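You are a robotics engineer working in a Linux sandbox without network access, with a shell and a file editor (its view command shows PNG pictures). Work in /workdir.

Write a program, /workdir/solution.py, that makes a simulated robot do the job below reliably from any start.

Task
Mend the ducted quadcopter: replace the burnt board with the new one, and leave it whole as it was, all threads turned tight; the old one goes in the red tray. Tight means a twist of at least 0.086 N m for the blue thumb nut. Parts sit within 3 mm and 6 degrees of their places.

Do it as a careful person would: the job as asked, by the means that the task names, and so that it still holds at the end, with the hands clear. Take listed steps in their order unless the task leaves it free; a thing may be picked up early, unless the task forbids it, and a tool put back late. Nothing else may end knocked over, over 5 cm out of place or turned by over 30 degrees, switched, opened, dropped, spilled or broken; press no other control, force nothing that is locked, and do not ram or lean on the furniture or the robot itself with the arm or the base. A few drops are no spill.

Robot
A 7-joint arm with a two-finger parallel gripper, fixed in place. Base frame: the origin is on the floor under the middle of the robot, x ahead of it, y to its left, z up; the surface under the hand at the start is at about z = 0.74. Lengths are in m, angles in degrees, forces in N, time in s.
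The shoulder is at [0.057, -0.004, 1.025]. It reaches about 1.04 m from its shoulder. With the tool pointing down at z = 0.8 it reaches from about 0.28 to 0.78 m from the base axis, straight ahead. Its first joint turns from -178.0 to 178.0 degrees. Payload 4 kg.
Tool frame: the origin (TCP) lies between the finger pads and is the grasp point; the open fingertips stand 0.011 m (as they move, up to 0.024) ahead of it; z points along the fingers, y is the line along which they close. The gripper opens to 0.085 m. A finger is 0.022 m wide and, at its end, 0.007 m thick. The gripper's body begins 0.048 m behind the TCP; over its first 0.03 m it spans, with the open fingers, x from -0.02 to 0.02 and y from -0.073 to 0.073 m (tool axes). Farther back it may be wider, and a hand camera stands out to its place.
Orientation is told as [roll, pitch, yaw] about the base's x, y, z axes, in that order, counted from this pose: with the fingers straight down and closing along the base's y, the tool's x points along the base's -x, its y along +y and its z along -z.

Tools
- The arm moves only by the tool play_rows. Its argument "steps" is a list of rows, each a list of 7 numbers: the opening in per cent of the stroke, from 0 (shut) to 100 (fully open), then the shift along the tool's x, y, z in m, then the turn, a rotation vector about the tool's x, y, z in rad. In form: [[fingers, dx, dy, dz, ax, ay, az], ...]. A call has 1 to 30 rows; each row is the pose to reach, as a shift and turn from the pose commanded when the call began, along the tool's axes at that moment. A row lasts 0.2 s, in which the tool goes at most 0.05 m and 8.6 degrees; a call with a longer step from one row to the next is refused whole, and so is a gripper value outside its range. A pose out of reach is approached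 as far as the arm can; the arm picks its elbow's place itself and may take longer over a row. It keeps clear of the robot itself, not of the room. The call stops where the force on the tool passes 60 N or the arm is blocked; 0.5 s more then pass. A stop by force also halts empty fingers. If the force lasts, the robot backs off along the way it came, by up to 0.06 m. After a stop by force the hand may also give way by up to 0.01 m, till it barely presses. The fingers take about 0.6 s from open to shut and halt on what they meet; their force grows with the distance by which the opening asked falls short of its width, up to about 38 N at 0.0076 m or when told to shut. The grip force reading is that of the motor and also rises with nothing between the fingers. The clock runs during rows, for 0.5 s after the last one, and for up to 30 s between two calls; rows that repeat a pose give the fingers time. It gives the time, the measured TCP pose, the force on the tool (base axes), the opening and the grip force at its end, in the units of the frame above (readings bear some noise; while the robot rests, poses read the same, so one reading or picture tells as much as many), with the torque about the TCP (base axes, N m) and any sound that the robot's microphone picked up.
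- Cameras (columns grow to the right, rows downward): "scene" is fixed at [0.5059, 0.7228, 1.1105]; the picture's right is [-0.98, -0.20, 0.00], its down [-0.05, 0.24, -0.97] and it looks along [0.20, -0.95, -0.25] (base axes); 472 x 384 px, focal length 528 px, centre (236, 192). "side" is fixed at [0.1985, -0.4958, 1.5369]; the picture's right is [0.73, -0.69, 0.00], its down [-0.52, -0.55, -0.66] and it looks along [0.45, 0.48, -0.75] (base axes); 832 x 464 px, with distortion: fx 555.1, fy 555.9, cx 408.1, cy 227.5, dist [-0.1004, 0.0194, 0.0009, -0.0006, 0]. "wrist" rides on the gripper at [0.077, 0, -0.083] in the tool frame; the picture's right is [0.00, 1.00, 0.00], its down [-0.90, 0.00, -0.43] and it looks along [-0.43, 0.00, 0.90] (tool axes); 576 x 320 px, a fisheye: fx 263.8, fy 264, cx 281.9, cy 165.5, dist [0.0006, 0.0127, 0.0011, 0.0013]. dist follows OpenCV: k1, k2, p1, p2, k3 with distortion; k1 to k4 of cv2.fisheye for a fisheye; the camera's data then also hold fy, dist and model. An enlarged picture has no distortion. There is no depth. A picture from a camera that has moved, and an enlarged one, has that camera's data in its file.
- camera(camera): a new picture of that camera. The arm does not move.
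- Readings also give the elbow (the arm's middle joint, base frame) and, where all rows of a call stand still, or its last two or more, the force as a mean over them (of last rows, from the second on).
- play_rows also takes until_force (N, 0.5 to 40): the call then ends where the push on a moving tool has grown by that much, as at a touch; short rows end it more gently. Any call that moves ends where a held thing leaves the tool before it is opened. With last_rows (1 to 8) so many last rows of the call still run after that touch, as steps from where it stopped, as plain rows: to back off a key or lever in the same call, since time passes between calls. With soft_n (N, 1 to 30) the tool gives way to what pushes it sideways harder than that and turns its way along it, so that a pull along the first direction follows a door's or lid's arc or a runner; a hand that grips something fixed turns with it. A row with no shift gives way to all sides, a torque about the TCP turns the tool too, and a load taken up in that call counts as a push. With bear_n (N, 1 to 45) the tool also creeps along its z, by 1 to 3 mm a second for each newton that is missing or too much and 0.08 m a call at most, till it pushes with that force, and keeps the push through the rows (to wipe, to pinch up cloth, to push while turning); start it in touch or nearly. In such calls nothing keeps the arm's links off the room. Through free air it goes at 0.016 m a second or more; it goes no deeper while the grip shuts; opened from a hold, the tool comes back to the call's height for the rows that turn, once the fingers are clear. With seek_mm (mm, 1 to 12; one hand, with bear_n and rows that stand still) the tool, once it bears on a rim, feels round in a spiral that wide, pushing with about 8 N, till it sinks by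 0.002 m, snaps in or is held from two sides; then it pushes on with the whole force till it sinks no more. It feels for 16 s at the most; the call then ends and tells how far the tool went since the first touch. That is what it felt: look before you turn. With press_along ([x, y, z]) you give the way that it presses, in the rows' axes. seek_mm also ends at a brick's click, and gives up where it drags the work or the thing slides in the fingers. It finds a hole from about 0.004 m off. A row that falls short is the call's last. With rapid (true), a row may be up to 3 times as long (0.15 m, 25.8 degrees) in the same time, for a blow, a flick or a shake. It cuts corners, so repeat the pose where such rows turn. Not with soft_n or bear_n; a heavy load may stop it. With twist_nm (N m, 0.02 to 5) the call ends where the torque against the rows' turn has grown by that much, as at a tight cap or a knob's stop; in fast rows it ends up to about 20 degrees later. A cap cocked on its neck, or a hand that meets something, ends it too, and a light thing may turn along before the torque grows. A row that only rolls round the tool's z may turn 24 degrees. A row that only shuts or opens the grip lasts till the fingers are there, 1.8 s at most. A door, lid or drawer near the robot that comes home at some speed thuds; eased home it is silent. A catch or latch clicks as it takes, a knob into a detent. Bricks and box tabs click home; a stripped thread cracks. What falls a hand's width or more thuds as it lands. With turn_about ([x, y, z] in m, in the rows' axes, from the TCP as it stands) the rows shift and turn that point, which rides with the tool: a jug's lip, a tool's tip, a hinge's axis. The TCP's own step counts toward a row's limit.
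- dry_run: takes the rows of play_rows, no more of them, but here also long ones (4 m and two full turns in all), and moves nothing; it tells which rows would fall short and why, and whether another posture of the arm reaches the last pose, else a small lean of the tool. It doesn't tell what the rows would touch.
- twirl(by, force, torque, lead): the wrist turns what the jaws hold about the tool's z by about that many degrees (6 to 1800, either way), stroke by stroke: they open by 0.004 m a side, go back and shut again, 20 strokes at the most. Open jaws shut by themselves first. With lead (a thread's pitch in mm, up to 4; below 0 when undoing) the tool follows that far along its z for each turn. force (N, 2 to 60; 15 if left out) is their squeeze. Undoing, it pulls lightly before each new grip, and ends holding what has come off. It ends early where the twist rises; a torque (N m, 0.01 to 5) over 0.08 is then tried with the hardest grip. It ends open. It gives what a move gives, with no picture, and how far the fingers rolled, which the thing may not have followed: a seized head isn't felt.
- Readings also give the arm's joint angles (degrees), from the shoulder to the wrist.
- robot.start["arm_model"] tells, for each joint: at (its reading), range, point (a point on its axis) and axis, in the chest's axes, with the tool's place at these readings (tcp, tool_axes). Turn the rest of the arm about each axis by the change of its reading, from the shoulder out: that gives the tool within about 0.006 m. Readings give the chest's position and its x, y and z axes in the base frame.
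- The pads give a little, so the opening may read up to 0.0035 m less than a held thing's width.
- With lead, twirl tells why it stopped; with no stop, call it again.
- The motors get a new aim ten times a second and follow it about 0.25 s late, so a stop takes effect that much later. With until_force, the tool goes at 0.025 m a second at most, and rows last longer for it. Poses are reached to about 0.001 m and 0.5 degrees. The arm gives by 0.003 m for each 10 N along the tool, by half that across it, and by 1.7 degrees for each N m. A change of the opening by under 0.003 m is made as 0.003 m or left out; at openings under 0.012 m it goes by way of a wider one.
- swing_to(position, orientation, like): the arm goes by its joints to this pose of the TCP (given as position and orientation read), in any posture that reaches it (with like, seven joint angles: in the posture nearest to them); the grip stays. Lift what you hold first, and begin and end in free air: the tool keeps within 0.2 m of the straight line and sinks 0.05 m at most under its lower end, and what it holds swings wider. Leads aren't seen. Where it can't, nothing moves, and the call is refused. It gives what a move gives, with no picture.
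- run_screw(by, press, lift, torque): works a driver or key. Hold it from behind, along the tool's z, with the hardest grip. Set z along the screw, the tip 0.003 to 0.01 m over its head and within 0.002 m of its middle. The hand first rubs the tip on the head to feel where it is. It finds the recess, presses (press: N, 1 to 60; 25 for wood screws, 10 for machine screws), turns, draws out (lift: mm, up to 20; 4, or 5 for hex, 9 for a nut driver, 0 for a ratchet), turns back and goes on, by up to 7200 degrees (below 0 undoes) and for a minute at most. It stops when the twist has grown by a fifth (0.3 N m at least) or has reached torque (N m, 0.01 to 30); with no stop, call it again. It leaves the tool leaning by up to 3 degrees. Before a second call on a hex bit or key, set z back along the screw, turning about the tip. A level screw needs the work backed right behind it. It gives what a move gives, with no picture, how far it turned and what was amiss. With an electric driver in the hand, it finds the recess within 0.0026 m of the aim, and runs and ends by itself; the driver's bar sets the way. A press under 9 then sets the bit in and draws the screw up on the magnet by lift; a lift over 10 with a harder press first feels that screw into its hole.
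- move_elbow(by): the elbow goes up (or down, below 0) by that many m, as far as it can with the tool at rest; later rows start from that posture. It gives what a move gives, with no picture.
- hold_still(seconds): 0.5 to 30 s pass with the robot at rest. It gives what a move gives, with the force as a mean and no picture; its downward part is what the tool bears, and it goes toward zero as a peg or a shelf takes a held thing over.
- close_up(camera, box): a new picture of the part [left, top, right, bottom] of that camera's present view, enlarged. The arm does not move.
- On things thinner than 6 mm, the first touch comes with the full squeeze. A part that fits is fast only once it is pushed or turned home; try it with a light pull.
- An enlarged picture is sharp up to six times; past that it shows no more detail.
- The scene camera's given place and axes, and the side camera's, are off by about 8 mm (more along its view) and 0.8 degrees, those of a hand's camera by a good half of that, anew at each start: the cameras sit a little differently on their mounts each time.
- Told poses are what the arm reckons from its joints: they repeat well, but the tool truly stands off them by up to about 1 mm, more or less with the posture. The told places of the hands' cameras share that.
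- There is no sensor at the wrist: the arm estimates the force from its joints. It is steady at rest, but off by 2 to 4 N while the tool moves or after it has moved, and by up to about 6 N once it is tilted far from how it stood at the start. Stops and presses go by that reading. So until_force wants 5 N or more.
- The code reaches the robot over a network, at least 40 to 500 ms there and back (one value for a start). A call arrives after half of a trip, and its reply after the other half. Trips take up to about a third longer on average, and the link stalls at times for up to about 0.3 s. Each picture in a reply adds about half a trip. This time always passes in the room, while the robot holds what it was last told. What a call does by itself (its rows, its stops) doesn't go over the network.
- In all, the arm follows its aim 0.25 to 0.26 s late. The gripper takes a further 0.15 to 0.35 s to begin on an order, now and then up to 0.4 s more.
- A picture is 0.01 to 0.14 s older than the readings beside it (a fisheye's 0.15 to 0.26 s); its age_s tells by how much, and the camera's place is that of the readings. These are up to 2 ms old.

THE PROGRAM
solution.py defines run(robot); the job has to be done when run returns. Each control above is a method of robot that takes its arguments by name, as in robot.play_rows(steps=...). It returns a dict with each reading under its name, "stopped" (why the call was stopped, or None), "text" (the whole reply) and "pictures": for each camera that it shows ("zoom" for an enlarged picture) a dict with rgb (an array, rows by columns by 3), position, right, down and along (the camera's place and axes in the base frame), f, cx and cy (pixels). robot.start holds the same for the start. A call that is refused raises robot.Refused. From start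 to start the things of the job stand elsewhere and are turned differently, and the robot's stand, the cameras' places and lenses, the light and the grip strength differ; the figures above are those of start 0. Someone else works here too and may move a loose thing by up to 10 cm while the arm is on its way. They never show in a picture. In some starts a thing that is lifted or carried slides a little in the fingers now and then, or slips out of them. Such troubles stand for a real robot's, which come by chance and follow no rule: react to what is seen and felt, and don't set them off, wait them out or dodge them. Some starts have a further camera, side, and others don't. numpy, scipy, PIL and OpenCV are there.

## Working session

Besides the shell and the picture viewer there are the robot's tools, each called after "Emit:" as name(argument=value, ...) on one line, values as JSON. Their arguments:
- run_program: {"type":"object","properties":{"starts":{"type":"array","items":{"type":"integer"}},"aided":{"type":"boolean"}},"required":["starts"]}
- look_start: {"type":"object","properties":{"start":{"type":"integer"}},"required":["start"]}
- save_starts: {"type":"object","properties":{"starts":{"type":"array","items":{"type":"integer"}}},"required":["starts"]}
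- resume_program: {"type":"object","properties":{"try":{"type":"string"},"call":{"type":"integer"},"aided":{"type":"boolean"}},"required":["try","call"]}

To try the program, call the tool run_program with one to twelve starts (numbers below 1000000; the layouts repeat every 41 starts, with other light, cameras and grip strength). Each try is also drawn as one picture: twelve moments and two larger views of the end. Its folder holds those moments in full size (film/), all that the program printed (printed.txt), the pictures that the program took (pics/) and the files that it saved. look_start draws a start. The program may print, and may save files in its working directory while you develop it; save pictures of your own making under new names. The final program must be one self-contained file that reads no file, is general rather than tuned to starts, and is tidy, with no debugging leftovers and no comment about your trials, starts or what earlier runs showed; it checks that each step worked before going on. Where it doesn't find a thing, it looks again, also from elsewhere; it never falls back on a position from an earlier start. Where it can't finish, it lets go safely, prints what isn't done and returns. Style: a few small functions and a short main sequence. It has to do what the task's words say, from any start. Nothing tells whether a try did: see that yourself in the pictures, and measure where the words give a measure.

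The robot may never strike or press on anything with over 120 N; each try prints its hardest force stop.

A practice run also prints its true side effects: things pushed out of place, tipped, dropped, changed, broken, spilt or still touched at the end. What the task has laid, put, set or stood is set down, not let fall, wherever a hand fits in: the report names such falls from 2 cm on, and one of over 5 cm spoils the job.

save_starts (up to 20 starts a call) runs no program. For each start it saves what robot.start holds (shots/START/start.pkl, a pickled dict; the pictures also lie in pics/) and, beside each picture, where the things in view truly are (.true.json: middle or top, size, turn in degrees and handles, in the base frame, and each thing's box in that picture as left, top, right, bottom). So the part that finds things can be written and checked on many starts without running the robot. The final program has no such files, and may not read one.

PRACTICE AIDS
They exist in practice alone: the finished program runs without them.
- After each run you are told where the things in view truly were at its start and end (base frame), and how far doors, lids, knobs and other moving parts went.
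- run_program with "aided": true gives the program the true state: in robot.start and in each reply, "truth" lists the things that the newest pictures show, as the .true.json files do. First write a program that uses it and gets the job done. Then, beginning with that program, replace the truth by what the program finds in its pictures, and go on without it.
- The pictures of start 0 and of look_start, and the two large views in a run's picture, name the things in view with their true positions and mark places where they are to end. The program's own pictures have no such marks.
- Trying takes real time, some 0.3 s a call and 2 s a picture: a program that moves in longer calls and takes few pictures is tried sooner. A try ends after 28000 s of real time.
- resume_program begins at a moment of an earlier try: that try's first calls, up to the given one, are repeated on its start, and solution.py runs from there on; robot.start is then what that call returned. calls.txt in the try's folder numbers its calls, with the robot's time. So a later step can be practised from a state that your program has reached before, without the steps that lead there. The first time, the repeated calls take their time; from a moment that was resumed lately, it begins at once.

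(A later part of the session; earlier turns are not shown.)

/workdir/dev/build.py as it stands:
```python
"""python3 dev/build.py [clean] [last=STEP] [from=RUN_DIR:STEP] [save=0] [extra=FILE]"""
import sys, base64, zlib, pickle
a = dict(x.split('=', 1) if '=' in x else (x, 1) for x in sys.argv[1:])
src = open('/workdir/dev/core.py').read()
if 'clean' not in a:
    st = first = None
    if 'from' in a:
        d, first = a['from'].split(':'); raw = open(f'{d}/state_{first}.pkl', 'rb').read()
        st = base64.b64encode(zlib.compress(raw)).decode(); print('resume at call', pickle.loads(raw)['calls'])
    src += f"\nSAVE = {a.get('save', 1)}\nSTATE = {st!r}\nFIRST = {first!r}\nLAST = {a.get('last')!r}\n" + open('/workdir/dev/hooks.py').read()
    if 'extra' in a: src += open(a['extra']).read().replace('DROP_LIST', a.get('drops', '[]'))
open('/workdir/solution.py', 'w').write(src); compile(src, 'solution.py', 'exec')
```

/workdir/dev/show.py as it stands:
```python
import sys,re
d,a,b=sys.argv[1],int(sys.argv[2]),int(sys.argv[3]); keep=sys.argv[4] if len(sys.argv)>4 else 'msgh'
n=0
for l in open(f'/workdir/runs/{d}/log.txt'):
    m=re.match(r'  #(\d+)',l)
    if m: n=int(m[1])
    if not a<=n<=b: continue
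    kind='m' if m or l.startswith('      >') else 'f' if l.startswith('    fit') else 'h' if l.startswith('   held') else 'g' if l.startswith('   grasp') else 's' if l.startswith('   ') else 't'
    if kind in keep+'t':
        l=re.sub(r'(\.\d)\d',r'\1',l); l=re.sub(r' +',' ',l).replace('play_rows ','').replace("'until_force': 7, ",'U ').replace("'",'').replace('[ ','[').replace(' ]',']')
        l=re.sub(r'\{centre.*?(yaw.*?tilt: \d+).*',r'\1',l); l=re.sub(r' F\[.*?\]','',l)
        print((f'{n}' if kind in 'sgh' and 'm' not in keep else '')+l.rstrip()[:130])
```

```bash
cd /workdir && python3 dev/show.py 040_start0 214 250 msgh | grep -v "stops so far" | cut -c1-140 | head -44; grep -n "stops so far" runs/040_start0/log.txt | head -1;  python3 dev/show.py 040_start0 130 134 m | cut -c1-170
```

```text
 #215 t522 {n: 4, g: 41} -> [47.1 -2.7 42.7 -0.7 -0.2 22.7] w41.2 g0 j[-4, 57, 6, 54, -5, 69, 31]
 #216 t524 {n: 1, g: 41} -> [45.7 -2.5 67.9 -0.7 -0.1 22.8] w41.2 g0 j[-4, 56, 6, 52, -4, 72, 31]
 #217 t525 {n: 4, g: 41} -> [-20.4 69.4 129.7 0.1 0.2 0.0] w41.2 g0 j[7, 43, 12, 68, -9, 71, 6]
 #219 t527 {n: 5, g: 41} -> [-19.0 -69.8 129.8 0.3 0.2 0.0] w41.2 g0 j[-8, 45, 12, 63, -9, 73, 19]
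 nut seen rest0 [703.0 -61.3 799.4 0. 0. -5.1] yaw: -151.0, tilt: 5
 grasp nut [6.8 0. 25.7 0. 0. 0.] clear 7.5 reach 67.5 twist -0
 #222 t531 {n: 4, g: 41} -> [49.8 2.3 67.9 -0.1 -0.4 -5.1] w41.2 g0 j[-1, 57, 13, 51, -11, 73, 6]
 #223 t533 {n: 4, g: 26} -> [49.9 2.2 68.0 -0.1 -0.4 -5.1] w25.3 g0 j[-1, 57, 13, 51, -11, 73, 6]
 nut seen rest0 [700.0 -61.2 795.9 0. 0. -3.9] yaw: -151.0, tilt: 5
 #225 t534 {U n: 2, g: 26} -> [46.5 2.8 64.7 -0.3 0.1 -3.8] w25.3 g0 j[-1, 57, 12, 52, -11, 73, 7]
 nut seen rest0 [699.9 -61.4 795.9 0. 0. -3.9] yaw: -151.0, tilt: 5
 #227 t536 {U n: 4, g: 26} -> [46.0 2.8 47.2 0.2 0.3 -3.8] w25.3 g0 j[-1, 58, 12, 53, -11, 71, 7]
 #228 t539 {U n: 7, g: 26} -> [46.9 3.1 35.0 0. -0.3 -3.8] w25.3 g0 j[-1, 58, 12, 54, -11, 68, 7]
 #229 t541 {n: 4, g: 0} -> [46.8 -1.9 35.0 -0.6 -0.3 -3.0] w18.4 g38 j[-1, 58, 12, 54, -10, 68, 8]
 #230 t542 {n: 4, g: 0} -> [46.7 2.3 50.1 0. -0.3 -3.9] w18.1 g38 j[-1, 57, 12, 53, -11, 70, 7]
 held [-2.9 -0.2 -21.8 -1.7 -8. -0.8] was [-7.6 4.9 -25.6 0.6 0.3 -0.8]
 #232 t544 {n: 1, g: 0} -> [47.2 2.6 55.0 0. -0.4 -3.8] w18.1 g38 j[-1, 57, 12, 53, -11, 71, 7]
 #233 t546 {n: 6, g: 0} -> [-127.7 0.1 28.9 -0. -0.5 -3.9] w18.1 g38 j[0, 38, 12, 99, -11, 43, 14]
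 #234 t547 {n: 2, g: 0} -> [-132.9 55.2 26.2 1.8 8.5 -0.4] w18.1 g38 j[4, 43, 11, 91, -10, 56, 10]
 #235 t549 {U n: 8, g: 0} -> [-132.1 55.1 -13.8 2. 7.9 -0.3] w18.1 g38 j[4, 46, 10, 93, -11, 50, 11]
 held [-3.7 -0.2 -22.2 -1.7 -8.1 -0.8] was [-2.9 -0.2 -21.8 -1.7 -8. -0.8]
 #237 t552 {U n: 12, g: 0} -> [-131.9 54.5 -20.5 2. 7.9 -0.3] w18.1 g38 j[3, 47, 10, 93, -11, 49, 11]
 > stopped in row 8: the force on the tool changed by as much as was asked; the commanded pose now lies on the rows line, as far a
 #238 t554 {n: 4, g: 26} -> [-131.8 54.4 -20.6 2. 7.9 -0.3] w26.0 g0 j[3, 47, 10, 93, -11, 49, 11]
 #239 t556 {n: 6, g: 26} -> [-119.7 51.0 68.1 2. 7.8 -0.3] w26.0 g0 j[4, 40, 11, 87, -9, 62, 10]
 nut seen rest0 [522.3 -8.7 742.4 0. 0. -1.5] yaw: -158.0, tilt: 0
 grasp nut [0. 0. 25.7 0. 0. 0.] clear 24.8 reach 227.9 twist -1
 #241 t557 {n: 2, g: 26} -> [-137.6 55.6 68.2 -0.1 0. -1.0] w26.0 g0 j[7, 33, 12, 100, -8, 48, 8]
 #242 t559 {n: 4, g: 26} -> [-138. 55.6 67.8 -0.1 0.1 -1.0] w26.0 g0 j[7, 34, 12, 99, -8, 48, 8]
 nut seen rest0 [522.2 -8.8 742.5 0. 0. -1.5] yaw: -158.0, tilt: 0
 #244 t562 {U n: 12, g: 26} -> [-138.2 55.5 10.4 -0.1 0.1 -1.5] w26.0 g0 j[6, 39, 10, 102, -10, 40, 8]
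 nut seen rest0 [522.6 -8.9 742.6 0. 0. -1.5] yaw: -158.0, tilt: 0
 #246 t564 {U n: 4, g: 26} -> [-137.7 55.9 -6.0 -0.1 0.1 -1.5] w26.0 g0 j[5, 41, 10, 103, -10, 37, 9]
 #247 t567 {U n: 7, g: 26} -> [-137.2 55.0 -17.7 0. -0.3 -1.5] w26.0 g0 j[5, 42, 9, 103, -11, 35, 9]
 #248 t568 {n: 4, g: 0} -> [-137.2 55.0 -17.8 0. -0.3 -1.5] w16.7 g38 j[5, 42, 9, 103, -11, 35, 9]
 #249 t572 {n: 11, g: 0} -> [-136.8 55.4 23.0 0. -0.4 -1.5] w16.7 g38 j[6, 38, 10, 102, -10, 41, 8]
 held [-0.6 -0.1 -26.2 0.0 0.2 0.0] was [-0.7 0.3 -26.0 0. 0.3 0.0]
245:      > stops so far: 1
 #130 t401 {U n: 13, g: 26} -> [61.9 -1.0 33.8 0.4 -0.2 -5.3] w25.6 g0 j[-1, 61, 14, 49, -13, 72, 7]
 #131 t403 {n: 4, g: 0} -> [61.9 -0.3 33.7 0.4 -0.2 -5.1] w16.7 g38 j[-1, 61, 14, 48, -13, 72, 7]
 #132 t405 {n: 5, g: 0} -> [62.0 -0.3 33.8 0.3 0.1 -5.2] w16.3 g38 j[-1, 61, 14, 48, -13, 72, 7]
drop: the arm fell short of its goal
 #133 t406 {n: 1, g: 0} -> [62.0 -0.2 33.9 0.3 0.6 -5.1] w16.3 g38 j[-1, 61, 14, 47, -13, 73, 7]
 #134 t407 {n: 2, g: 0} -> [69.3 -2.1 118.1 0.4 -2.8 -5.1] w0.0 g30 j[-1, 56, 14, 44, -12, 79, 6]
 > stopped in row 2: the held thing left the tool; the commanded pose is now the measured one
```

```bash
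cd /workdir && cp dev/core.py dev/core_v6.py && python3 dev/build.py extra=dev/x5.py "drops=dict(nut=(1,350),canopy=(1,600),old=(1,600),new=(1,500))"
```

```text
(no output)
```

Emit:
run_program(starts=[37,7,12,32,3,18,25,51], aided=true)

```text
start 37: the program ran to its end; ended at 760 s after 294 calls; force stops 0; side effects: none; picture: runs/041_start37/film.png
truly, at the start (base frame, m): new board middle [0.489, 0.072, 0.744], turned 87.0 degrees; orange canopy middle [0.613, 0.035, 0.802], turned -90.0 degrees; blue thumb nut middle [0.672, 0.035, 0.797], turned -90.0 degrees; red tray top [0.57, -0.215, 0.743], turned -90.0 degrees; antistatic pad middle [0.56, 0.255, 0.744], turned -90.0 degrees
truly, at the end (base frame, m): new board middle [0.61, 0.035, 0.791], turned -90.0 degrees; orange canopy middle [0.613, 0.035, 0.802], turned -90.0 degrees; blue thumb nut middle [0.672, 0.035, 0.797], turned -62.0 degrees; burnt board middle [0.569, -0.215, 0.748], turned -90.0 degrees; red tray top [0.57, -0.215, 0.743], turned -90.0 degrees; antistatic pad middle [0.56, 0.255, 0.744], turned -90.0 degrees; red tray middle [0.57, -0.215, 0.752], turned -90.0 degrees; leaflet middle [0.845, 0.031, 0.873], turned -92.0 degrees
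[#63] DROP nut at [-99, 1, 7] -> ([-125, -2, -39], 0)
[#217] fit_canopy: the canopy does not go into its place
[#224] DROP canopy at [-177, 0, 18] -> ([-190, 29, -31], 0)
[#294] The quadcopter is mended.

start 7: the program ran to its end; ended at 735 s after 249 calls; force stops 0; side effects: none; picture: runs/041_start7/film.png
truly, at the start (base frame, m): new board middle [0.604, 0.156, 0.744], turned -174.0 degrees; orange canopy middle [0.613, 0.035, 0.802], turned -90.0 degrees; blue thumb nut middle [0.672, 0.035, 0.797], turned -90.0 degrees; red tray top [0.57, -0.215, 0.743], turned -90.0 degrees; red tray middle [0.57, -0.215, 0.752], turned -90.0 degrees
truly, at the end (base frame, m): new board middle [0.61, 0.035, 0.791], turned -90.0 degrees; orange canopy middle [0.613, 0.036, 0.802], turned -90.0 degrees; blue thumb nut middle [0.672, 0.035, 0.797], turned -17.0 degrees; burnt board middle [0.57, -0.215, 0.748], turned 180.0 degrees; red tray top [0.57, -0.215, 0.743], turned -90.0 degrees; antistatic pad middle [0.56, 0.255, 0.744], turned -90.0 degrees; red tray middle [0.57, -0.215, 0.752], turned -90.0 degrees; leaflet middle [0.84, 0.049, 0.873], turned -96.0 degrees
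[#63] DROP nut at [-91, 1, 10] -> ([-133, -5, -40], 0)
[#121] DROP old at [3, -33, 17] -> ([0, -44, 3], 5)
[#249] The quadcopter is mended.

start 12: the program ran to its end; ended at 814 s after 229 calls; force stops 0; side effects: none; picture: runs/041_start12/film.png
truly, at the start (base frame, m): new board middle [0.566, -0.092, 0.744], turned 78.0 degrees; orange canopy middle [0.713, -0.065, 0.802], turned -90.0 degrees; blue thumb nut middle [0.772, -0.065, 0.797], turned -90.0 degrees; red tray top [0.67, -0.315, 0.743], turned -90.0 degrees
truly, at the end (base frame, m): new board middle [0.71, -0.065, 0.791], turned -90.0 degrees; orange canopy middle [0.713, -0.065, 0.802], turned -90.0 degrees; blue thumb nut middle [0.772, -0.065, 0.797], turned -157.0 degrees; burnt board middle [0.669, -0.315, 0.748], turned -90.0 degrees; red tray top [0.67, -0.315, 0.743], turned -90.0 degrees; antistatic pad middle [0.66, 0.155, 0.744], turned -90.0 degrees; red tray middle [0.67, -0.315, 0.752], turned -90.0 degrees
[#81] DROP canopy at [-41, 0, 17] -> ([-109, 2, 1], 31)
[#229] The quadcopter is mended.

start 32: the program ran to its end; ended at 864 s after 313 calls; force stops 0; side effects: none; picture: runs/041_start32/film.png
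truly, at the start (base frame, m): new board middle [0.748, 0.155, 0.744], turned 127.0 degrees; orange canopy middle [0.713, -0.015, 0.802], turned -90.0 degrees; blue thumb nut middle [0.772, -0.015, 0.797], turned -90.0 degrees; red tray top [0.67, -0.265, 0.743], turned -90.0 degrees
truly, at the end (base frame, m): new board middle [0.71, -0.015, 0.791], turned -90.0 degrees; orange canopy middle [0.713, -0.015, 0.802], turned -90.0 degrees; blue thumb nut middle [0.772, -0.015, 0.797], turned -63.0 degrees; burnt board middle [0.671, -0.272, 0.748], turned -91.0 degrees; red tray top [0.67, -0.265, 0.743], turned -90.0 degrees; antistatic pad middle [0.66, 0.205, 0.744], turned -90.0 degrees; red tray middle [0.67, -0.265, 0.752], turned -90.0 degrees
[#63] DROP nut at [-47, 0, 29] -> ([-237, -23, -39], 90)
[#104] DROP canopy at [-192, -34, 17] -> ([-181, -117, -32], 0)
[#121] remove_canopy: the part slipped out of the fingers
[#161] DROP old at [-31, -237, -9] -> ([-36, -259, -39], 0)
[#181] DROP new at [1, 141, 17] -> ([-10, 132, -43], 0)
[#313] The quadcopter is mended.

start 3: the program ran to its end; ended at 948 s after 507 calls; force stops 1, the hardest at 60 N; side effects: none; picture: runs/041_start3/film.png
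truly, at the start (base frame, m): new board middle [0.649, 0.015, 0.744], turned 149.0 degrees; orange canopy middle [0.613, -0.115, 0.802], turned -90.0 degrees; blue thumb nut middle [0.672, -0.115, 0.797], turned -90.0 degrees; red tray top [0.57, -0.365, 0.743], turned -90.0 degrees; antistatic pad middle [0.56, 0.105, 0.744], turned -90.0 degrees
truly, at the end (base frame, m): new board middle [0.609, -0.115, 0.791], turned -90.0 degrees; orange canopy middle [0.389, -0.124, 0.753], turned 74.0 degrees; blue thumb nut middle [0.486, -0.184, 0.748], turned 118.0 degrees; burnt board middle [0.569, -0.364, 0.748], turned -90.0 degrees; red tray top [0.57, -0.365, 0.743], turned -90.0 degrees; antistatic pad middle [0.56, 0.105, 0.744], turned -90.0 degrees; red tray middle [0.57, -0.365, 0.752], turned -90.0 degrees; leaflet middle [0.826, -0.119, 0.873], turned -87.0 degrees
[#62] DROP nut at [31, -2, 37] -> ([47, -3, 12], 90)
[#104] DROP canopy at [-194, 37, 17] -> ([-193, -64, -33], 175)
[#228] fit_canopy: the arm fell short of its goal
[#250] fit_canopy: the part slipped out of the fingers
[#267] fit_canopy: stopped in row 7: the arm was blocked; the commanded pose is now the measured one
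[#301] fit_canopy: the arm fell short of its goal
[#445] fit_canopy: the arm fell short of its goal
[#447] fit_canopy: the arm fell short of its goal
[#449] fit_canopy: the arm fell short of its goal
[#451] fit_canopy: the arm fell short of its goal
[#453] fit_canopy: the arm fell short of its goal
[#455] fit_canopy: the arm fell short of its goal
[#457] fit_canopy: the arm fell short of its goal
[#459] fit_canopy: the arm fell short of its goal
[#461] fit_canopy: the arm fell short of its goal
[#501] fit_canopy: stopped in row 7: the force on the tool passed its limit at 60 N (the readings are from after the stop); the commanded pose is now the measured one
[#507] Not done: fit_canopy, tighten_nut

start 18: the program ran to its end; ended at 894 s after 350 calls; force stops 0; side effects: none; picture: runs/041_start18/film.png
truly, at the start (base frame, m): new board middle [0.717, 0.107, 0.751], turned -128.0 degrees; orange canopy middle [0.663, -0.065, 0.802], turned -90.0 degrees; blue thumb nut middle [0.722, -0.065, 0.797], turned -90.0 degrees; red tray top [0.62, -0.315, 0.743], turned -90.0 degrees; antistatic pad middle [0.675, 0.125, 0.744], turned -88.0 degrees
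truly, at the end (base frame, m): new board middle [0.66, -0.065, 0.791], turned -90.0 degrees; orange canopy middle [0.663, -0.065, 0.802], turned -90.0 degrees; blue thumb nut middle [0.722, -0.065, 0.797], turned -107.0 degrees; burnt board middle [0.619, -0.314, 0.748], turned -89.0 degrees; red tray top [0.62, -0.315, 0.743], turned -90.0 degrees; antistatic pad middle [0.675, 0.125, 0.744], turned -88.0 degrees; red tray middle [0.62, -0.315, 0.752], turned -90.0 degrees
[#101] DROP old at [3, -86, 17] -> ([-35, -166, -42], 180)
[#272] fit_canopy: stopped in row 6: the arm was blocked; the commanded pose is now the measured one
[#350] The quadcopter is mended.

start 25: the program ran to its end; ended at 744 s after 251 calls; force stops 0; side effects: none; picture: runs/041_start25/film.png
truly, at the start (base frame, m): new board middle [0.609, 0.292, 0.744], turned -84.0 degrees; orange canopy middle [0.663, -0.015, 0.802], turned -90.0 degrees; blue thumb nut middle [0.722, -0.015, 0.797], turned -90.0 degrees; red tray top [0.62, -0.265, 0.743], turned -90.0 degrees; antistatic pad middle [0.61, 0.205, 0.744], turned -90.0 degrees
truly, at the end (base frame, m): new board middle [0.661, -0.015, 0.791], turned -90.0 degrees; orange canopy middle [0.664, -0.015, 0.802], turned -90.0 degrees; blue thumb nut middle [0.722, -0.015, 0.797], turned 70.0 degrees; burnt board middle [0.619, -0.265, 0.748], turned -90.0 degrees; red tray top [0.62, -0.265, 0.743], turned -90.0 degrees; antistatic pad middle [0.61, 0.205, 0.744], turned -90.0 degrees; red tray middle [0.62, -0.265, 0.752], turned -90.0 degrees; leaflet middle [0.868, -0.108, 0.873], turned -85.0 degrees
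[#63] DROP nut at [9, 0, 37] -> ([-9, 1, 36], 5)
[#110] DROP canopy at [-24, 0, 17] -> ([-33, 0, 21], 7)
[#251] The quadcopter is mended.

start 51: the program ran to its end; ended at 753 s after 233 calls; force stops 0; side effects: none; picture: runs/041_start51/film.png
truly, at the start (base frame, m): new board middle [0.576, 0.322, 0.744], turned 8.0 degrees; orange canopy middle [0.713, 0.085, 0.802], turned -90.0 degrees; blue thumb nut middle [0.772, 0.085, 0.797], turned -90.0 degrees; red tray top [0.67, -0.165, 0.743], turned -90.0 degrees; antistatic pad middle [0.66, 0.305, 0.744], turned -90.0 degrees
truly, at the end (base frame, m): new board middle [0.71, 0.086, 0.791], turned -90.0 degrees; orange canopy middle [0.714, 0.085, 0.802], turned -90.0 degrees; blue thumb nut middle [0.772, 0.085, 0.797], turned 35.0 degrees; burnt board middle [0.668, -0.165, 0.748], turned -90.0 degrees; red tray top [0.67, -0.165, 0.743], turned -90.0 degrees; red tray middle [0.67, -0.165, 0.752], turned -90.0 degrees; antistatic pad middle [0.66, 0.305, 0.744], turned -90.0 degrees
[#62] DROP nut at [-104, 1, 5] -> ([-120, 1, -39], 0)
[#141] DROP new at [-69, 196, -9] -> ([-41, 170, -37], 14)
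[#233] The quadcopter is mended.
```

```bash
cd /workdir; ls; ls dev; wc -l dev/core.py solution.py; cat dev/build.py
```

```text
dev
pics
runs
shots
solution.py
start0
ba.py
ba2.py
base.py
build.py
cal0.pkl
cal1.pkl
cal2.pkl
chk.py
core.py
core_v1.py
core_v2.py
core_v3.py
core_v4.py
core_v5.py
core_v6.py
digest.py
e1.py
e2.py
e3.py
e4.py
e5.py
e6.py
e7.py
e8.py
ed.py
geo.py
hooks.py
mont.py
nutR.pkl
off.py
show.py
t_board.py
t_grasp.py
t_nut.py
t_nut2.py
x1.py
x2.py
x3.py
x4.py
x5.py
x6.py
x7.py
x8.py
  1182 dev/core.py
  1305 solution.py
  2487 total
"""python3 dev/build.py [clean] [last=STEP] [from=RUN_DIR:STEP] [save=0] [extra=FILE]"""
import sys, base64, zlib, pickle
a = dict(x.split('=', 1) if '=' in x else (x, 1) for x in sys.argv[1:])
src = open('/workdir/dev/core.py').read()
if 'clean' not in a:
    st = first = None
    if 'from' in a:
        d, first = a['from'].split(':'); raw = open(f'{d}/state_{first}.pkl', 'rb').read()
        st = base64.b64encode(zlib.compress(raw)).decode(); print('resume at call', pickle.loads(raw)['calls'])
    src += f"\nSAVE = {a.get('save', 1)}\nSTATE = {st!r}\nFIRST = {first!r}\nLAST = {a.get('last')!r}\n" + open('/workdir/dev/hooks.py').read()
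    if 'extra' in a: src += open(a['extra']).read().replace('DROP_LIST', a.get('drops', '[]'))
open('/workdir/solution.py', 'w').write(src); compile(src, 'solution.py', 'exec')
```

```bash
cd /workdir; python3 dev/build.py clean; cmp solution.py dev/core.py && echo same; sed -n 1,420p solution.py
```

```text
same
"""Mends the ducted quadcopter: nut off, canopy off, boards swapped, canopy on, nut tight.

Lengths are in mm and angles in degrees; a pose is a 4 x 4 matrix.
The hand's frame lies at the TCP, with z up the arm and x toward the camera.
The drone's frame lies in the middle of its top plate, with x toward the tail.
A part's frame lies in the middle of its underside and, once fitted, runs as the drone's.
"""
from contextlib import suppress
from dataclasses import dataclass, field, replace
from itertools import product

import cv2
import numpy as np
from numpy.lib.stride_tricks import sliding_window_view
from numpy.linalg import inv, norm
from scipy.ndimage import map_coordinates, maximum_position
from scipy.optimize import least_squares
from scipy.spatial.transform import Rotation

TABLE = 740            # rough height of the table
STAND = 46.8           # the drone's plate over the table
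CRUISE = 68            # the TCP over the plate while it travels
PITCH = 0.8            # of the nut's thread
TIGHT = 0.15           # N m
TOUCH = 7              # N
TRIES = 8
CELL = 3               # of the map of the table
MAP = np.arange(-900, 900, CELL)
LIGHT, DARK, WARM, COLD, RED, BLUE = range(6)
TWO_WAYS, FOUR_WAYS, ASKEW = (0, 180), (0, 90, -90, 180), (45, -45, 135, -135)
FREE, LEVEL, FLAT = (3, 3, 3, 4, 4, 4), (3, 3, 3, 0, 0, 4), (3, 3, 0, 0, 0, 4)


class Trouble(Exception):
    """A step did not work out."""


# ---------------------------------------------------------------- poses

def pose(x=0, y=0, z=0, roll=0, pitch=0, yaw=0):
    matrix = np.eye(4)
    matrix[:3, :3] = Rotation.from_euler('xyz', [roll, pitch, yaw], degrees=True).as_matrix()
    matrix[:3, 3] = x, y, z
    return matrix


def numbers(frame):
    return np.r_[frame[:3, 3], Rotation.from_matrix(frame[:3, :3]).as_euler('xyz', degrees=True)]


def unit(vectors):
    return vectors / norm(vectors, axis=-1, keepdims=True)


def placed(frame, points):
    return points @ frame[:3, :3].T + frame[:3, 3]


def raised(frame, by):
    return pose(z=by) @ frame


def heading(frame):
    return np.degrees(np.arctan2(frame[1, 0], frame[0, 0]))


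def bearing(frame):
    return np.degrees(np.arctan2(frame[1, 3], frame[0, 3]))


def tilt(frame):
    return np.degrees(np.arccos(np.clip(frame[2, 2], -1, 1)))


def level(frame):
    return pose(*frame[:3, 3], yaw=heading(frame))


def twist(hand):
    """How far the wrist is rolled from 'camera outward'; the joint ends near 180."""
    return heading(pose(yaw=-bearing(hand)) @ hand)


def gap(one, other):
    """Distance and angle between two poses."""
    change = inv(one) @ other
    return norm(change[:3, 3]), np.degrees(Rotation.from_matrix(change[:3, :3]).magnitude())


def between(start, roll, goal, share):
    """A pose on the way, which runs round the robot and unwinds the last joint from its roll."""
    ends = [np.r_[bearing(end), numbers(pose(yaw=-bearing(end)) @ end)] for end in (start, goal)]
    ends[0][-1] += 360 * round((roll - ends[0][-1]) / 360)
    change = ends[1] - ends[0]
    if abs(change[-1]) > 345:
        change[-1] -= np.copysign(360, change[-1])
    around, *rest = ends[0] + share * change
    return pose(yaw=around) @ pose(*rest)


# ---------------------------------------------------------------- what things look like

class Outline:
    """The edges of a thing, in groups that all have to show. A group has a row for each
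    point: x, y, z, the outward normal, the colour layer that is higher on the inside, and
    the height of a wall of that colour below it."""

    def __init__(self, *groups):
        rows = np.array(sum(groups, []))
        self.points, self.normals = rows[:, :3], rows[:, 3:5]
        self.layers, self.walls = rows[:, 5].astype(int), rows[:, 6]
        self.groups = np.repeat(range(len(groups)), [len(group) for group in groups])

    def silhouette(self, frame, eye):
        """Points, normals and tangents; a wall that faces the eye shows its foot."""
        points, up = placed(frame, self.points), frame[:3, 2]
        normals = self.normals @ frame[:3, :2].T
        facing = ((eye - points) * normals).sum(1) > 0
        return points - np.outer(facing * self.walls, up), normals, np.cross(up, normals)

    def score(self, found):
        """The share of points found, in the group that has the least."""
        return min(np.bincount(self.groups, found) / np.bincount(self.groups))


class FallenNut(Outline):
    """The nut's bare silhouette when it has tipped over by that angle."""
    SECTORS = 48

    def __init__(self, fall):
        heights = np.linspace(0, 14, 57)
        radii = np.interp(heights, [4.6, 4.8, 5.5, 13.3, 14], [5, 8.2, 8.7, 8.7, 8.1])
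        super().__init__(*(ring(0, 0, z - 9.4, r, BLUE, 90) for z, r in zip(heights, radii)))
        self.points = placed(pose(pitch=fall), self.points)
        self.points[:, 2] -= self.points[:, 2].min()
        self.layers, self.groups = np.full(self.SECTORS, BLUE), np.zeros(self.SECTORS, int)

    def silhouette(self, frame, eye):
        points = placed(frame, self.points)
        ray = unit(eye - points.mean(0))
        side = unit(np.cross(ray, frame[:3, 0]))
        flat = (points - points.mean(0)) @ (side + 1j * np.cross(ray, side))
        sectors = np.rint(np.angle(flat) * self.SECTORS / (2 * np.pi)) % self.SECTORS
        edge = points[np.ravel(maximum_position(abs(flat), sectors, range(self.SECTORS)))]
        normals = unit(np.cross(np.roll(edge, -1, 0) - np.roll(edge, 1, 0), ray))
        return edge, normals, np.cross(ray, normals)


def ring(x, y, z, radius, layer, count=16, wall=0):
    """The rim of a disc or, with a radius below 0, of a hole."""
    angles = (np.arange(count) + 0.5) * 2 * np.pi / count
    return [[x + radius * np.cos(a), y + radius * np.sin(a), z,
             np.cos(a), np.sin(a), layer, wall] for a in angles]


def path(corners, z, layer, count=8, wall=0):
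    """Straight edges through corners, listed anticlockwise."""
    rows = []
    for start, end in zip(np.array(corners[:-1]), np.array(corners[1:])):
        dx, dy = (end - start) / norm(end - start)
        rows += [[*point, z, dy, -dx, layer, wall]
                 for point in np.linspace(start, end, count + 2)[1:-1]]
    return rows


def mirrored(rows):
    return rows + (np.array(rows) * [1, -1, 1, 1, -1, 1, 1]).tolist()


def box(x, y, half_x, half_y):
    return [(x + a * half_x, y + b * half_y)
            for a, b in ((1, 1), (-1, 1), (-1, -1), (1, -1), (1, 1))]


CORNERS = np.array(list(product((-1, 1), repeat=2)))
DUCTS = 56 * CORNERS
FRAME = Outline(sum((ring(*duct + 4.5 * corner, 0.5, 1.3, LIGHT, 8)
                     for duct in DUCTS for corner in CORNERS), [])
                + ring(-74, 0, 1.2, 2.65, LIGHT) + ring(76, 0, 1.2, 2.65, LIGHT))
BORE = ring(0, 0, 14, -3.3, COLD, 24)
NUT = Outline(BORE, BORE + ring(0, 0, 14, 8.05, COLD, 40),
              ring(0, 0, 13.3, 8.65, BLUE, 24, wall=7.9))
SHELL = (mirrored(path([(71.1, 0), (71.1, 9.1)], 3, RED, 4, wall=3)
                  + path([(71, 9.1), (31, 9.1)], 3, RED, 12, wall=3)
                  + path([(28.9, 11), (28.9, 25)], 22.4, RED, 6, wall=22.4)
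                  + path([(18, 25.6), (0, 25.6)], 26.5, RED, 4, wall=26.5)
                  + path([(2, 25.6), (-16, 25.6)], 27.6, RED, 4, wall=27.6)
                  + path([(-28.9, 25), (-28.9, 14)], 22.4, RED, 6, wall=22.4)
                  + path([(-32, 12.1), (-44, 12.1)], 20.4, RED, 6, wall=17)
                  + path([(-52, 9.1), (-65.2, 9.1), (-65.2, 0)], 3, RED, 4, wall=3)))
CANOPY = Outline(SHELL + ring(62, 0, 3, -2.9, RED, 12, wall=3)
                 + ring(-58, 0, 3, -2.4, RED, 8, wall=3))
WHOLE = Outline(SHELL, ring(62, 0, 17, 8, COLD, 24))
GROMMETS = sum((ring(*15.25 * corner, 9, radius, WARM, 12)
                for corner in CORNERS for radius in (3.85, -1.9)), [])
ARROW = path([(-18.95, 0), (-9.3, -7.28), (-9.3, 7.28), (-18.95, 0)], 7, LIGHT)
BOARD = Outline(GROMMETS + path(box(0, 0, 20, 20), 7, COLD), ARROW)
BOARD_ON_EDGE = Outline(path(box(0, 0, 3.5, 20), 40, DARK, wall=40),
                        path([(1.9, 20), (1.9, -20)], 40, COLD))
BOARD_ON_FACE = Outline(sum((ring(*15.25 * corner, 9, 1.9, DARK, 6) for corner in CORNERS),
                            path(box(0, 0, 20, 20), 9, DARK, wall=7)))
TRAY = Outline(path(box(0, 0, 49, 59), 25, RED, 12, wall=25))


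@dataclass(eq=False)
class Rest:
    """One way for a part to lie."""
    outline: Outline
    headings: range = range(1)   # that look different
    turns: tuple = ()            # headings of the hand that can hold it
    tips: float = 1.5            # the fingertips over the table, when it is gripped
    slack: tuple = FREE          # how freely a picture may move and turn it
    enough: float = 0.5          # the score by which it is known


@dataclass(eq=False)
class Part:
    name: str
    rests: list                    # upright first, upside down last
    hue: float
    area: float                    # of that hue, seen from above
    radius: float
    width: float = 0               # between the jaws
    leeway: float = 8              # how far off its middle it may be held for fitting
    place: np.ndarray = field(default_factory=pose)
    pins: float = 12.3             # what it has to clear on its way into place
    gates: tuple = ((-130, 0),)    # where it may pass the drone's edge
    glide: tuple = ((0,), (17,))   # distances from the drone's middle, and carrying heights there
    tip: float = 90                # how far it is turned at a time when it has fallen over
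    burnt: bool = None             # tells the two boards apart
    pose: np.ndarray = None        # where it was last seen
    held: np.ndarray = None        # its pose in the hand
    fallen: int = 0                # which of its rests it has
    lost: bool = False             # it has slipped and has not been seen since
    tried: list = field(default_factory=list)   # grasps that have failed since it was last held

    @property
    def rest(self):
        return self.rests[self.fallen]

    @property
    def outline(self):
        return self.rest.outline


def make_board(name, burnt):
    rests = [Rest(BOARD, range(0, 360, 5), FOUR_WAYS, tips=1),
             Rest(BOARD_ON_EDGE, range(0, 360, 5), TWO_WAYS, tips=16, slack=LEVEL, enough=0.7),
             Rest(BOARD_ON_FACE, range(-45, 45, 5), FOUR_WAYS, tips=1, enough=0.7)]
    return Part(name, rests, hue=226, area=1200, radius=29, width=40, burnt=burnt,
                gates=((-140, 0), (0, 140), (0, -140)), glide=((165, 195), (17, -9)))


def make_nut():
    any_way, all_round = FOUR_WAYS + ASKEW, range(0, 360, 10)
    rests = [Rest(NUT, range(1), any_way, slack=LEVEL, enough=0.62),
             Rest(FallenNut(54), all_round, TWO_WAYS + ASKEW, slack=FLAT, enough=0.8),
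             Rest(FallenNut(90), all_round, any_way, slack=FLAT, enough=0.8),
             Rest(FallenNut(180), range(1), any_way, slack=FLAT, enough=0.8)]
    return Part('nut', rests, hue=215, area=350, radius=10, width=17.5, place=pose(62, 0, 3),
                pins=9, glide=((35, 62, 105), (37, 19, 5)), tip=72)


def make_canopy():
    rests = [Rest(CANOPY, range(0, 360, 3), TWO_WAYS, tips=4)]
    return Part('canopy', rests, hue=22, area=4000, radius=72, width=50.6, leeway=10,
                gates=((-180, 0),))


def make_tray():
    return Part('tray', [Rest(TRAY, range(-90, 90, 3), slack=FLAT)], hue=358, area=13000, radius=78)


# ---------------------------------------------------------------- pictures

def project(lens, points):
    """Pixels of points that are given in the camera's frame."""
    x, y, z = np.moveaxis(points, -1, 0)
    scale = 1 / np.maximum(z, 1)
    if lens.get('model') == 'fisheye':
        off_axis = np.hypot(x, y) + 1e-9
        angle = np.arctan2(off_axis, z)
        scale = angle * np.polyval([*lens['dist'][::-1], 1], angle ** 2) / off_axis
    return np.stack([lens['cx'] + lens['f'] * scale * x,
                     lens['cy'] + lens.get('fy', lens['f']) * scale * y], -1)


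class View:
    """A picture of the hand camera and the pose that the hand had."""

    def __init__(self, picture, hand, mount):
        self.lens, self.hand, self.camera = picture, hand, hand @ mount
        self.rgb = picture['rgb'].astype(np.float32) / 255
        soft = cv2.GaussianBlur(self.rgb, (0, 0), 1)
        warm = soft[..., 0] - soft[..., 2]
        red = warm / (soft.sum(2) + 0.3)
        self.layers = np.dstack([soft.min(2), -soft.mean(2), warm, -warm, red, -red])

    def pixels(self, points):
        return project(self.lens, placed(inv(self.camera), points))

    def from_above(self, image, xs, ys, z):
        """The image laid out on a level grid, indexed by x and y."""
        grid = np.stack(np.broadcast_arrays(xs[:, None], ys, z), -1)
        return cv2.remap(image, self.pixels(grid).astype(np.float32), None, cv2.INTER_LINEAR)

    def edges(self, shape, frame, reach):
        """Seeks each edge point across its edge. Gives which are found and a function
        that tells by how many mm the outline misses them when it has another pose."""
        eye = self.camera[:3, 3]
        points, normals, tangents = shape.silhouette(frame, eye)
        at = self.pixels(points)
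        along = self.pixels(points + 0.1 * tangents) - at
        across = along[:, ::-1] * [1, -1] / norm(along, axis=1, keepdims=True)
        across *= np.sign(((self.pixels(points + 0.1 * normals) - at) * across).sum(1))[:, None]
        pixel = np.median(0.1 / norm(along, axis=1))
        span = max(2, round(reach / pixel))
        u, v = (at + np.arange(-span - 1, span + 2)[:, None, None] * across).T
        layer = np.broadcast_to(shape.layers[:, None], u.shape)
        profile = map_coordinates(self.layers, [v, u, layer], order=1, cval=np.nan)
        drop = np.nan_to_num(profile[:, :-2] - profile[:, 2:])
        best = drop[:, 1:-1].argmax(1) + 1
        before, peak, after = (drop[np.arange(len(at)), best + k] for k in (-1, 0, 1))
        found = peak > np.maximum(0.025, np.maximum(before, after))
        offset = best - span + 0.5 * (before - after) / np.minimum(before - 2 * peak + after, -1e-6)
        seen, local = at + offset[:, None] * across, placed(inv(frame), points)
        return found, lambda other: (
            pixel * ((self.pixels(placed(other, local)) - seen) * across).sum(1)[found])


def softened(errors, scale):
    """Shrinks the errors that are large, so that stray edges count for little."""
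    return scale * np.sign(errors) * np.sqrt(np.log1p((errors / scale) ** 2))


def fit(view, shape, guess, slack):
    """Moves an outline onto the picture's edges; gives its pose and its score."""
    change = np.zeros(6)
    for reach in (3, 2, 1.2, 0.6, 0.6):
        found, misses = view.edges(shape, guess @ pose(*change * slack), reach)
        change = least_squares(
            lambda c: np.r_[softened(misses(guess @ pose(*c * slack)), reach / 4), 0.2 * c],
            change, max_nfev=12).x
    return guess @ pose(*change * slack), shape.score(found)


def best_fit(view, shape, guesses, slack=FREE):
    return max((fit(view, shape, guess, slack) for guess in guesses), key=lambda result: result[1])


def search(view, shape, guess, headings, span=30):
    """Slides and turns an outline over the picture; gives the likeliest poses."""
    eye, height = view.camera[:3, 3], guess[2, 3] + shape.points[:, 2].mean()
    half = int(span + 1.5 * norm(shape.points[:, :2], axis=1).max())
    steps = np.arange(-half, half + 0.5, 0.5)
    flat = view.from_above(view.layers, guess[0, 3] + steps, guess[1, 3] + steps, height)
    slope = np.stack(np.gradient(cv2.GaussianBlur(flat, (0, 0), 1.6)[::2, ::2], axis=(0, 1)))
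    slope /= norm(slope, axis=0) + 0.03
    windows = sliding_window_view(slope.transpose(3, 0, 1, 2).copy(), (2 * span + 1,) * 2, (2, 3))
    weights = -1 / np.sqrt(np.bincount(shape.groups))[shape.groups, None]
    matches = []
    for yaw in headings:
        turned = guess @ pose(yaw=yaw)
        points, normals, _ = shape.silhouette(turned, eye)
        points = eye + (points - eye) * (height - eye[2]) / (points[:, 2:] - eye[2])
        cells = np.rint(points[:, :2] - guess[:2, 3]).astype(int) + half - span
        i, j = cells.clip(0, 2 * (half - span)).T
        match = np.tensordot((normals[:, :2] * weights).astype(np.float32),
                             windows[shape.layers, :, i, j], 2)
        x, y = np.unravel_index(match.argmax(), match.shape)
        matches.append((match.max(), pose(x - span, y - span) @ turned))
    peaks = [match for k, match in enumerate(matches)
             if match[0] >= max(matches[k - 1][0], matches[(k + 1) % len(matches)][0])]
    return [frame for _, frame in sorted(peaks, key=lambda match: -match[0])[:4]]


def colours(view, z):
    """Hue, saturation and value on the map of the table, for things at height z."""
    darkest = view.rgb.min(2)
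    white = np.median(view.rgb[darkest >= np.percentile(darkest, 70)], axis=0)
    flat = view.from_above(view.rgb / white, MAP, MAP, z)
    return cv2.split(cv2.cvtColor(flat, cv2.COLOR_RGB2HSV))


def tinted(view, hue, z):
    """Where things of that hue lie on the map."""
    hues, saturation, value = colours(view, z)
    spread, least = (20, 0.14) if 180 < hue < 300 else (14, 0.25)
    mask = (abs((hues - hue + 180) % 360 - 180) < spread) & (saturation > least) & (value > 0.25)
    return cv2.morphologyEx(mask.astype(np.uint8), cv2.MORPH_CLOSE, np.ones((5, 5)))


def blobs(view, part, z, dark=False):
    """Places within reach that have the part's colour and about its size, likeliest first."""
    top = z + part.rests[0].outline.points[:, 2].mean()
    mask = np.uint8(colours(view, top)[2] < 0.45) if dark else tinted(view, part.hue, top)
    _, _, stats, middles = cv2.connectedComponentsWithStats(mask)
    misfits = abs(np.log(stats[:, cv2.CC_STAT_AREA] * CELL ** 2 / part.area))
    places = MAP[0] + CELL * middles[:, ::-1]
    sideways = abs(view.pixels(np.insert(places, 2, z, axis=1))[:, 0] - view.lens['cx'])
    return [pose(*places[i], z, yaw=bearing(pose(*places[i]))) for i in misfits.argsort()
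            if misfits[i] < 2 and 280 < norm(places[i]) < 880 and sideways[i] < 220][:6]


# ---------------------------------------------------------------- the arm

def fingertips(opening):
    """How far the fingertips stand below the TCP."""
    return np.interp(opening, [0, 17, 40.5, 51, 64, 85], [24, 24.3, 22.5, 20.9, 18, 11.1])


def hand_points(opening):
    """Corners of the fingers, knuckles, body and camera in the hand's frame."""
    inner = opening / 2
    corners = [(11, inner, 0), (11, inner + 7, 0), (11, inner + 13, 7), (14, inner + 31, 42),
               (19, 67, 95)]
    points = [(a * x, b * y, z) for x, y, z in corners for a in (-1, 0, 1) for b in (-1, 1)]
    points += [(x, y, 100) for x in (-53, 97) for y in (-22, 22)]
    return np.array(points) - [0, 0, fingertips(opening)]
```

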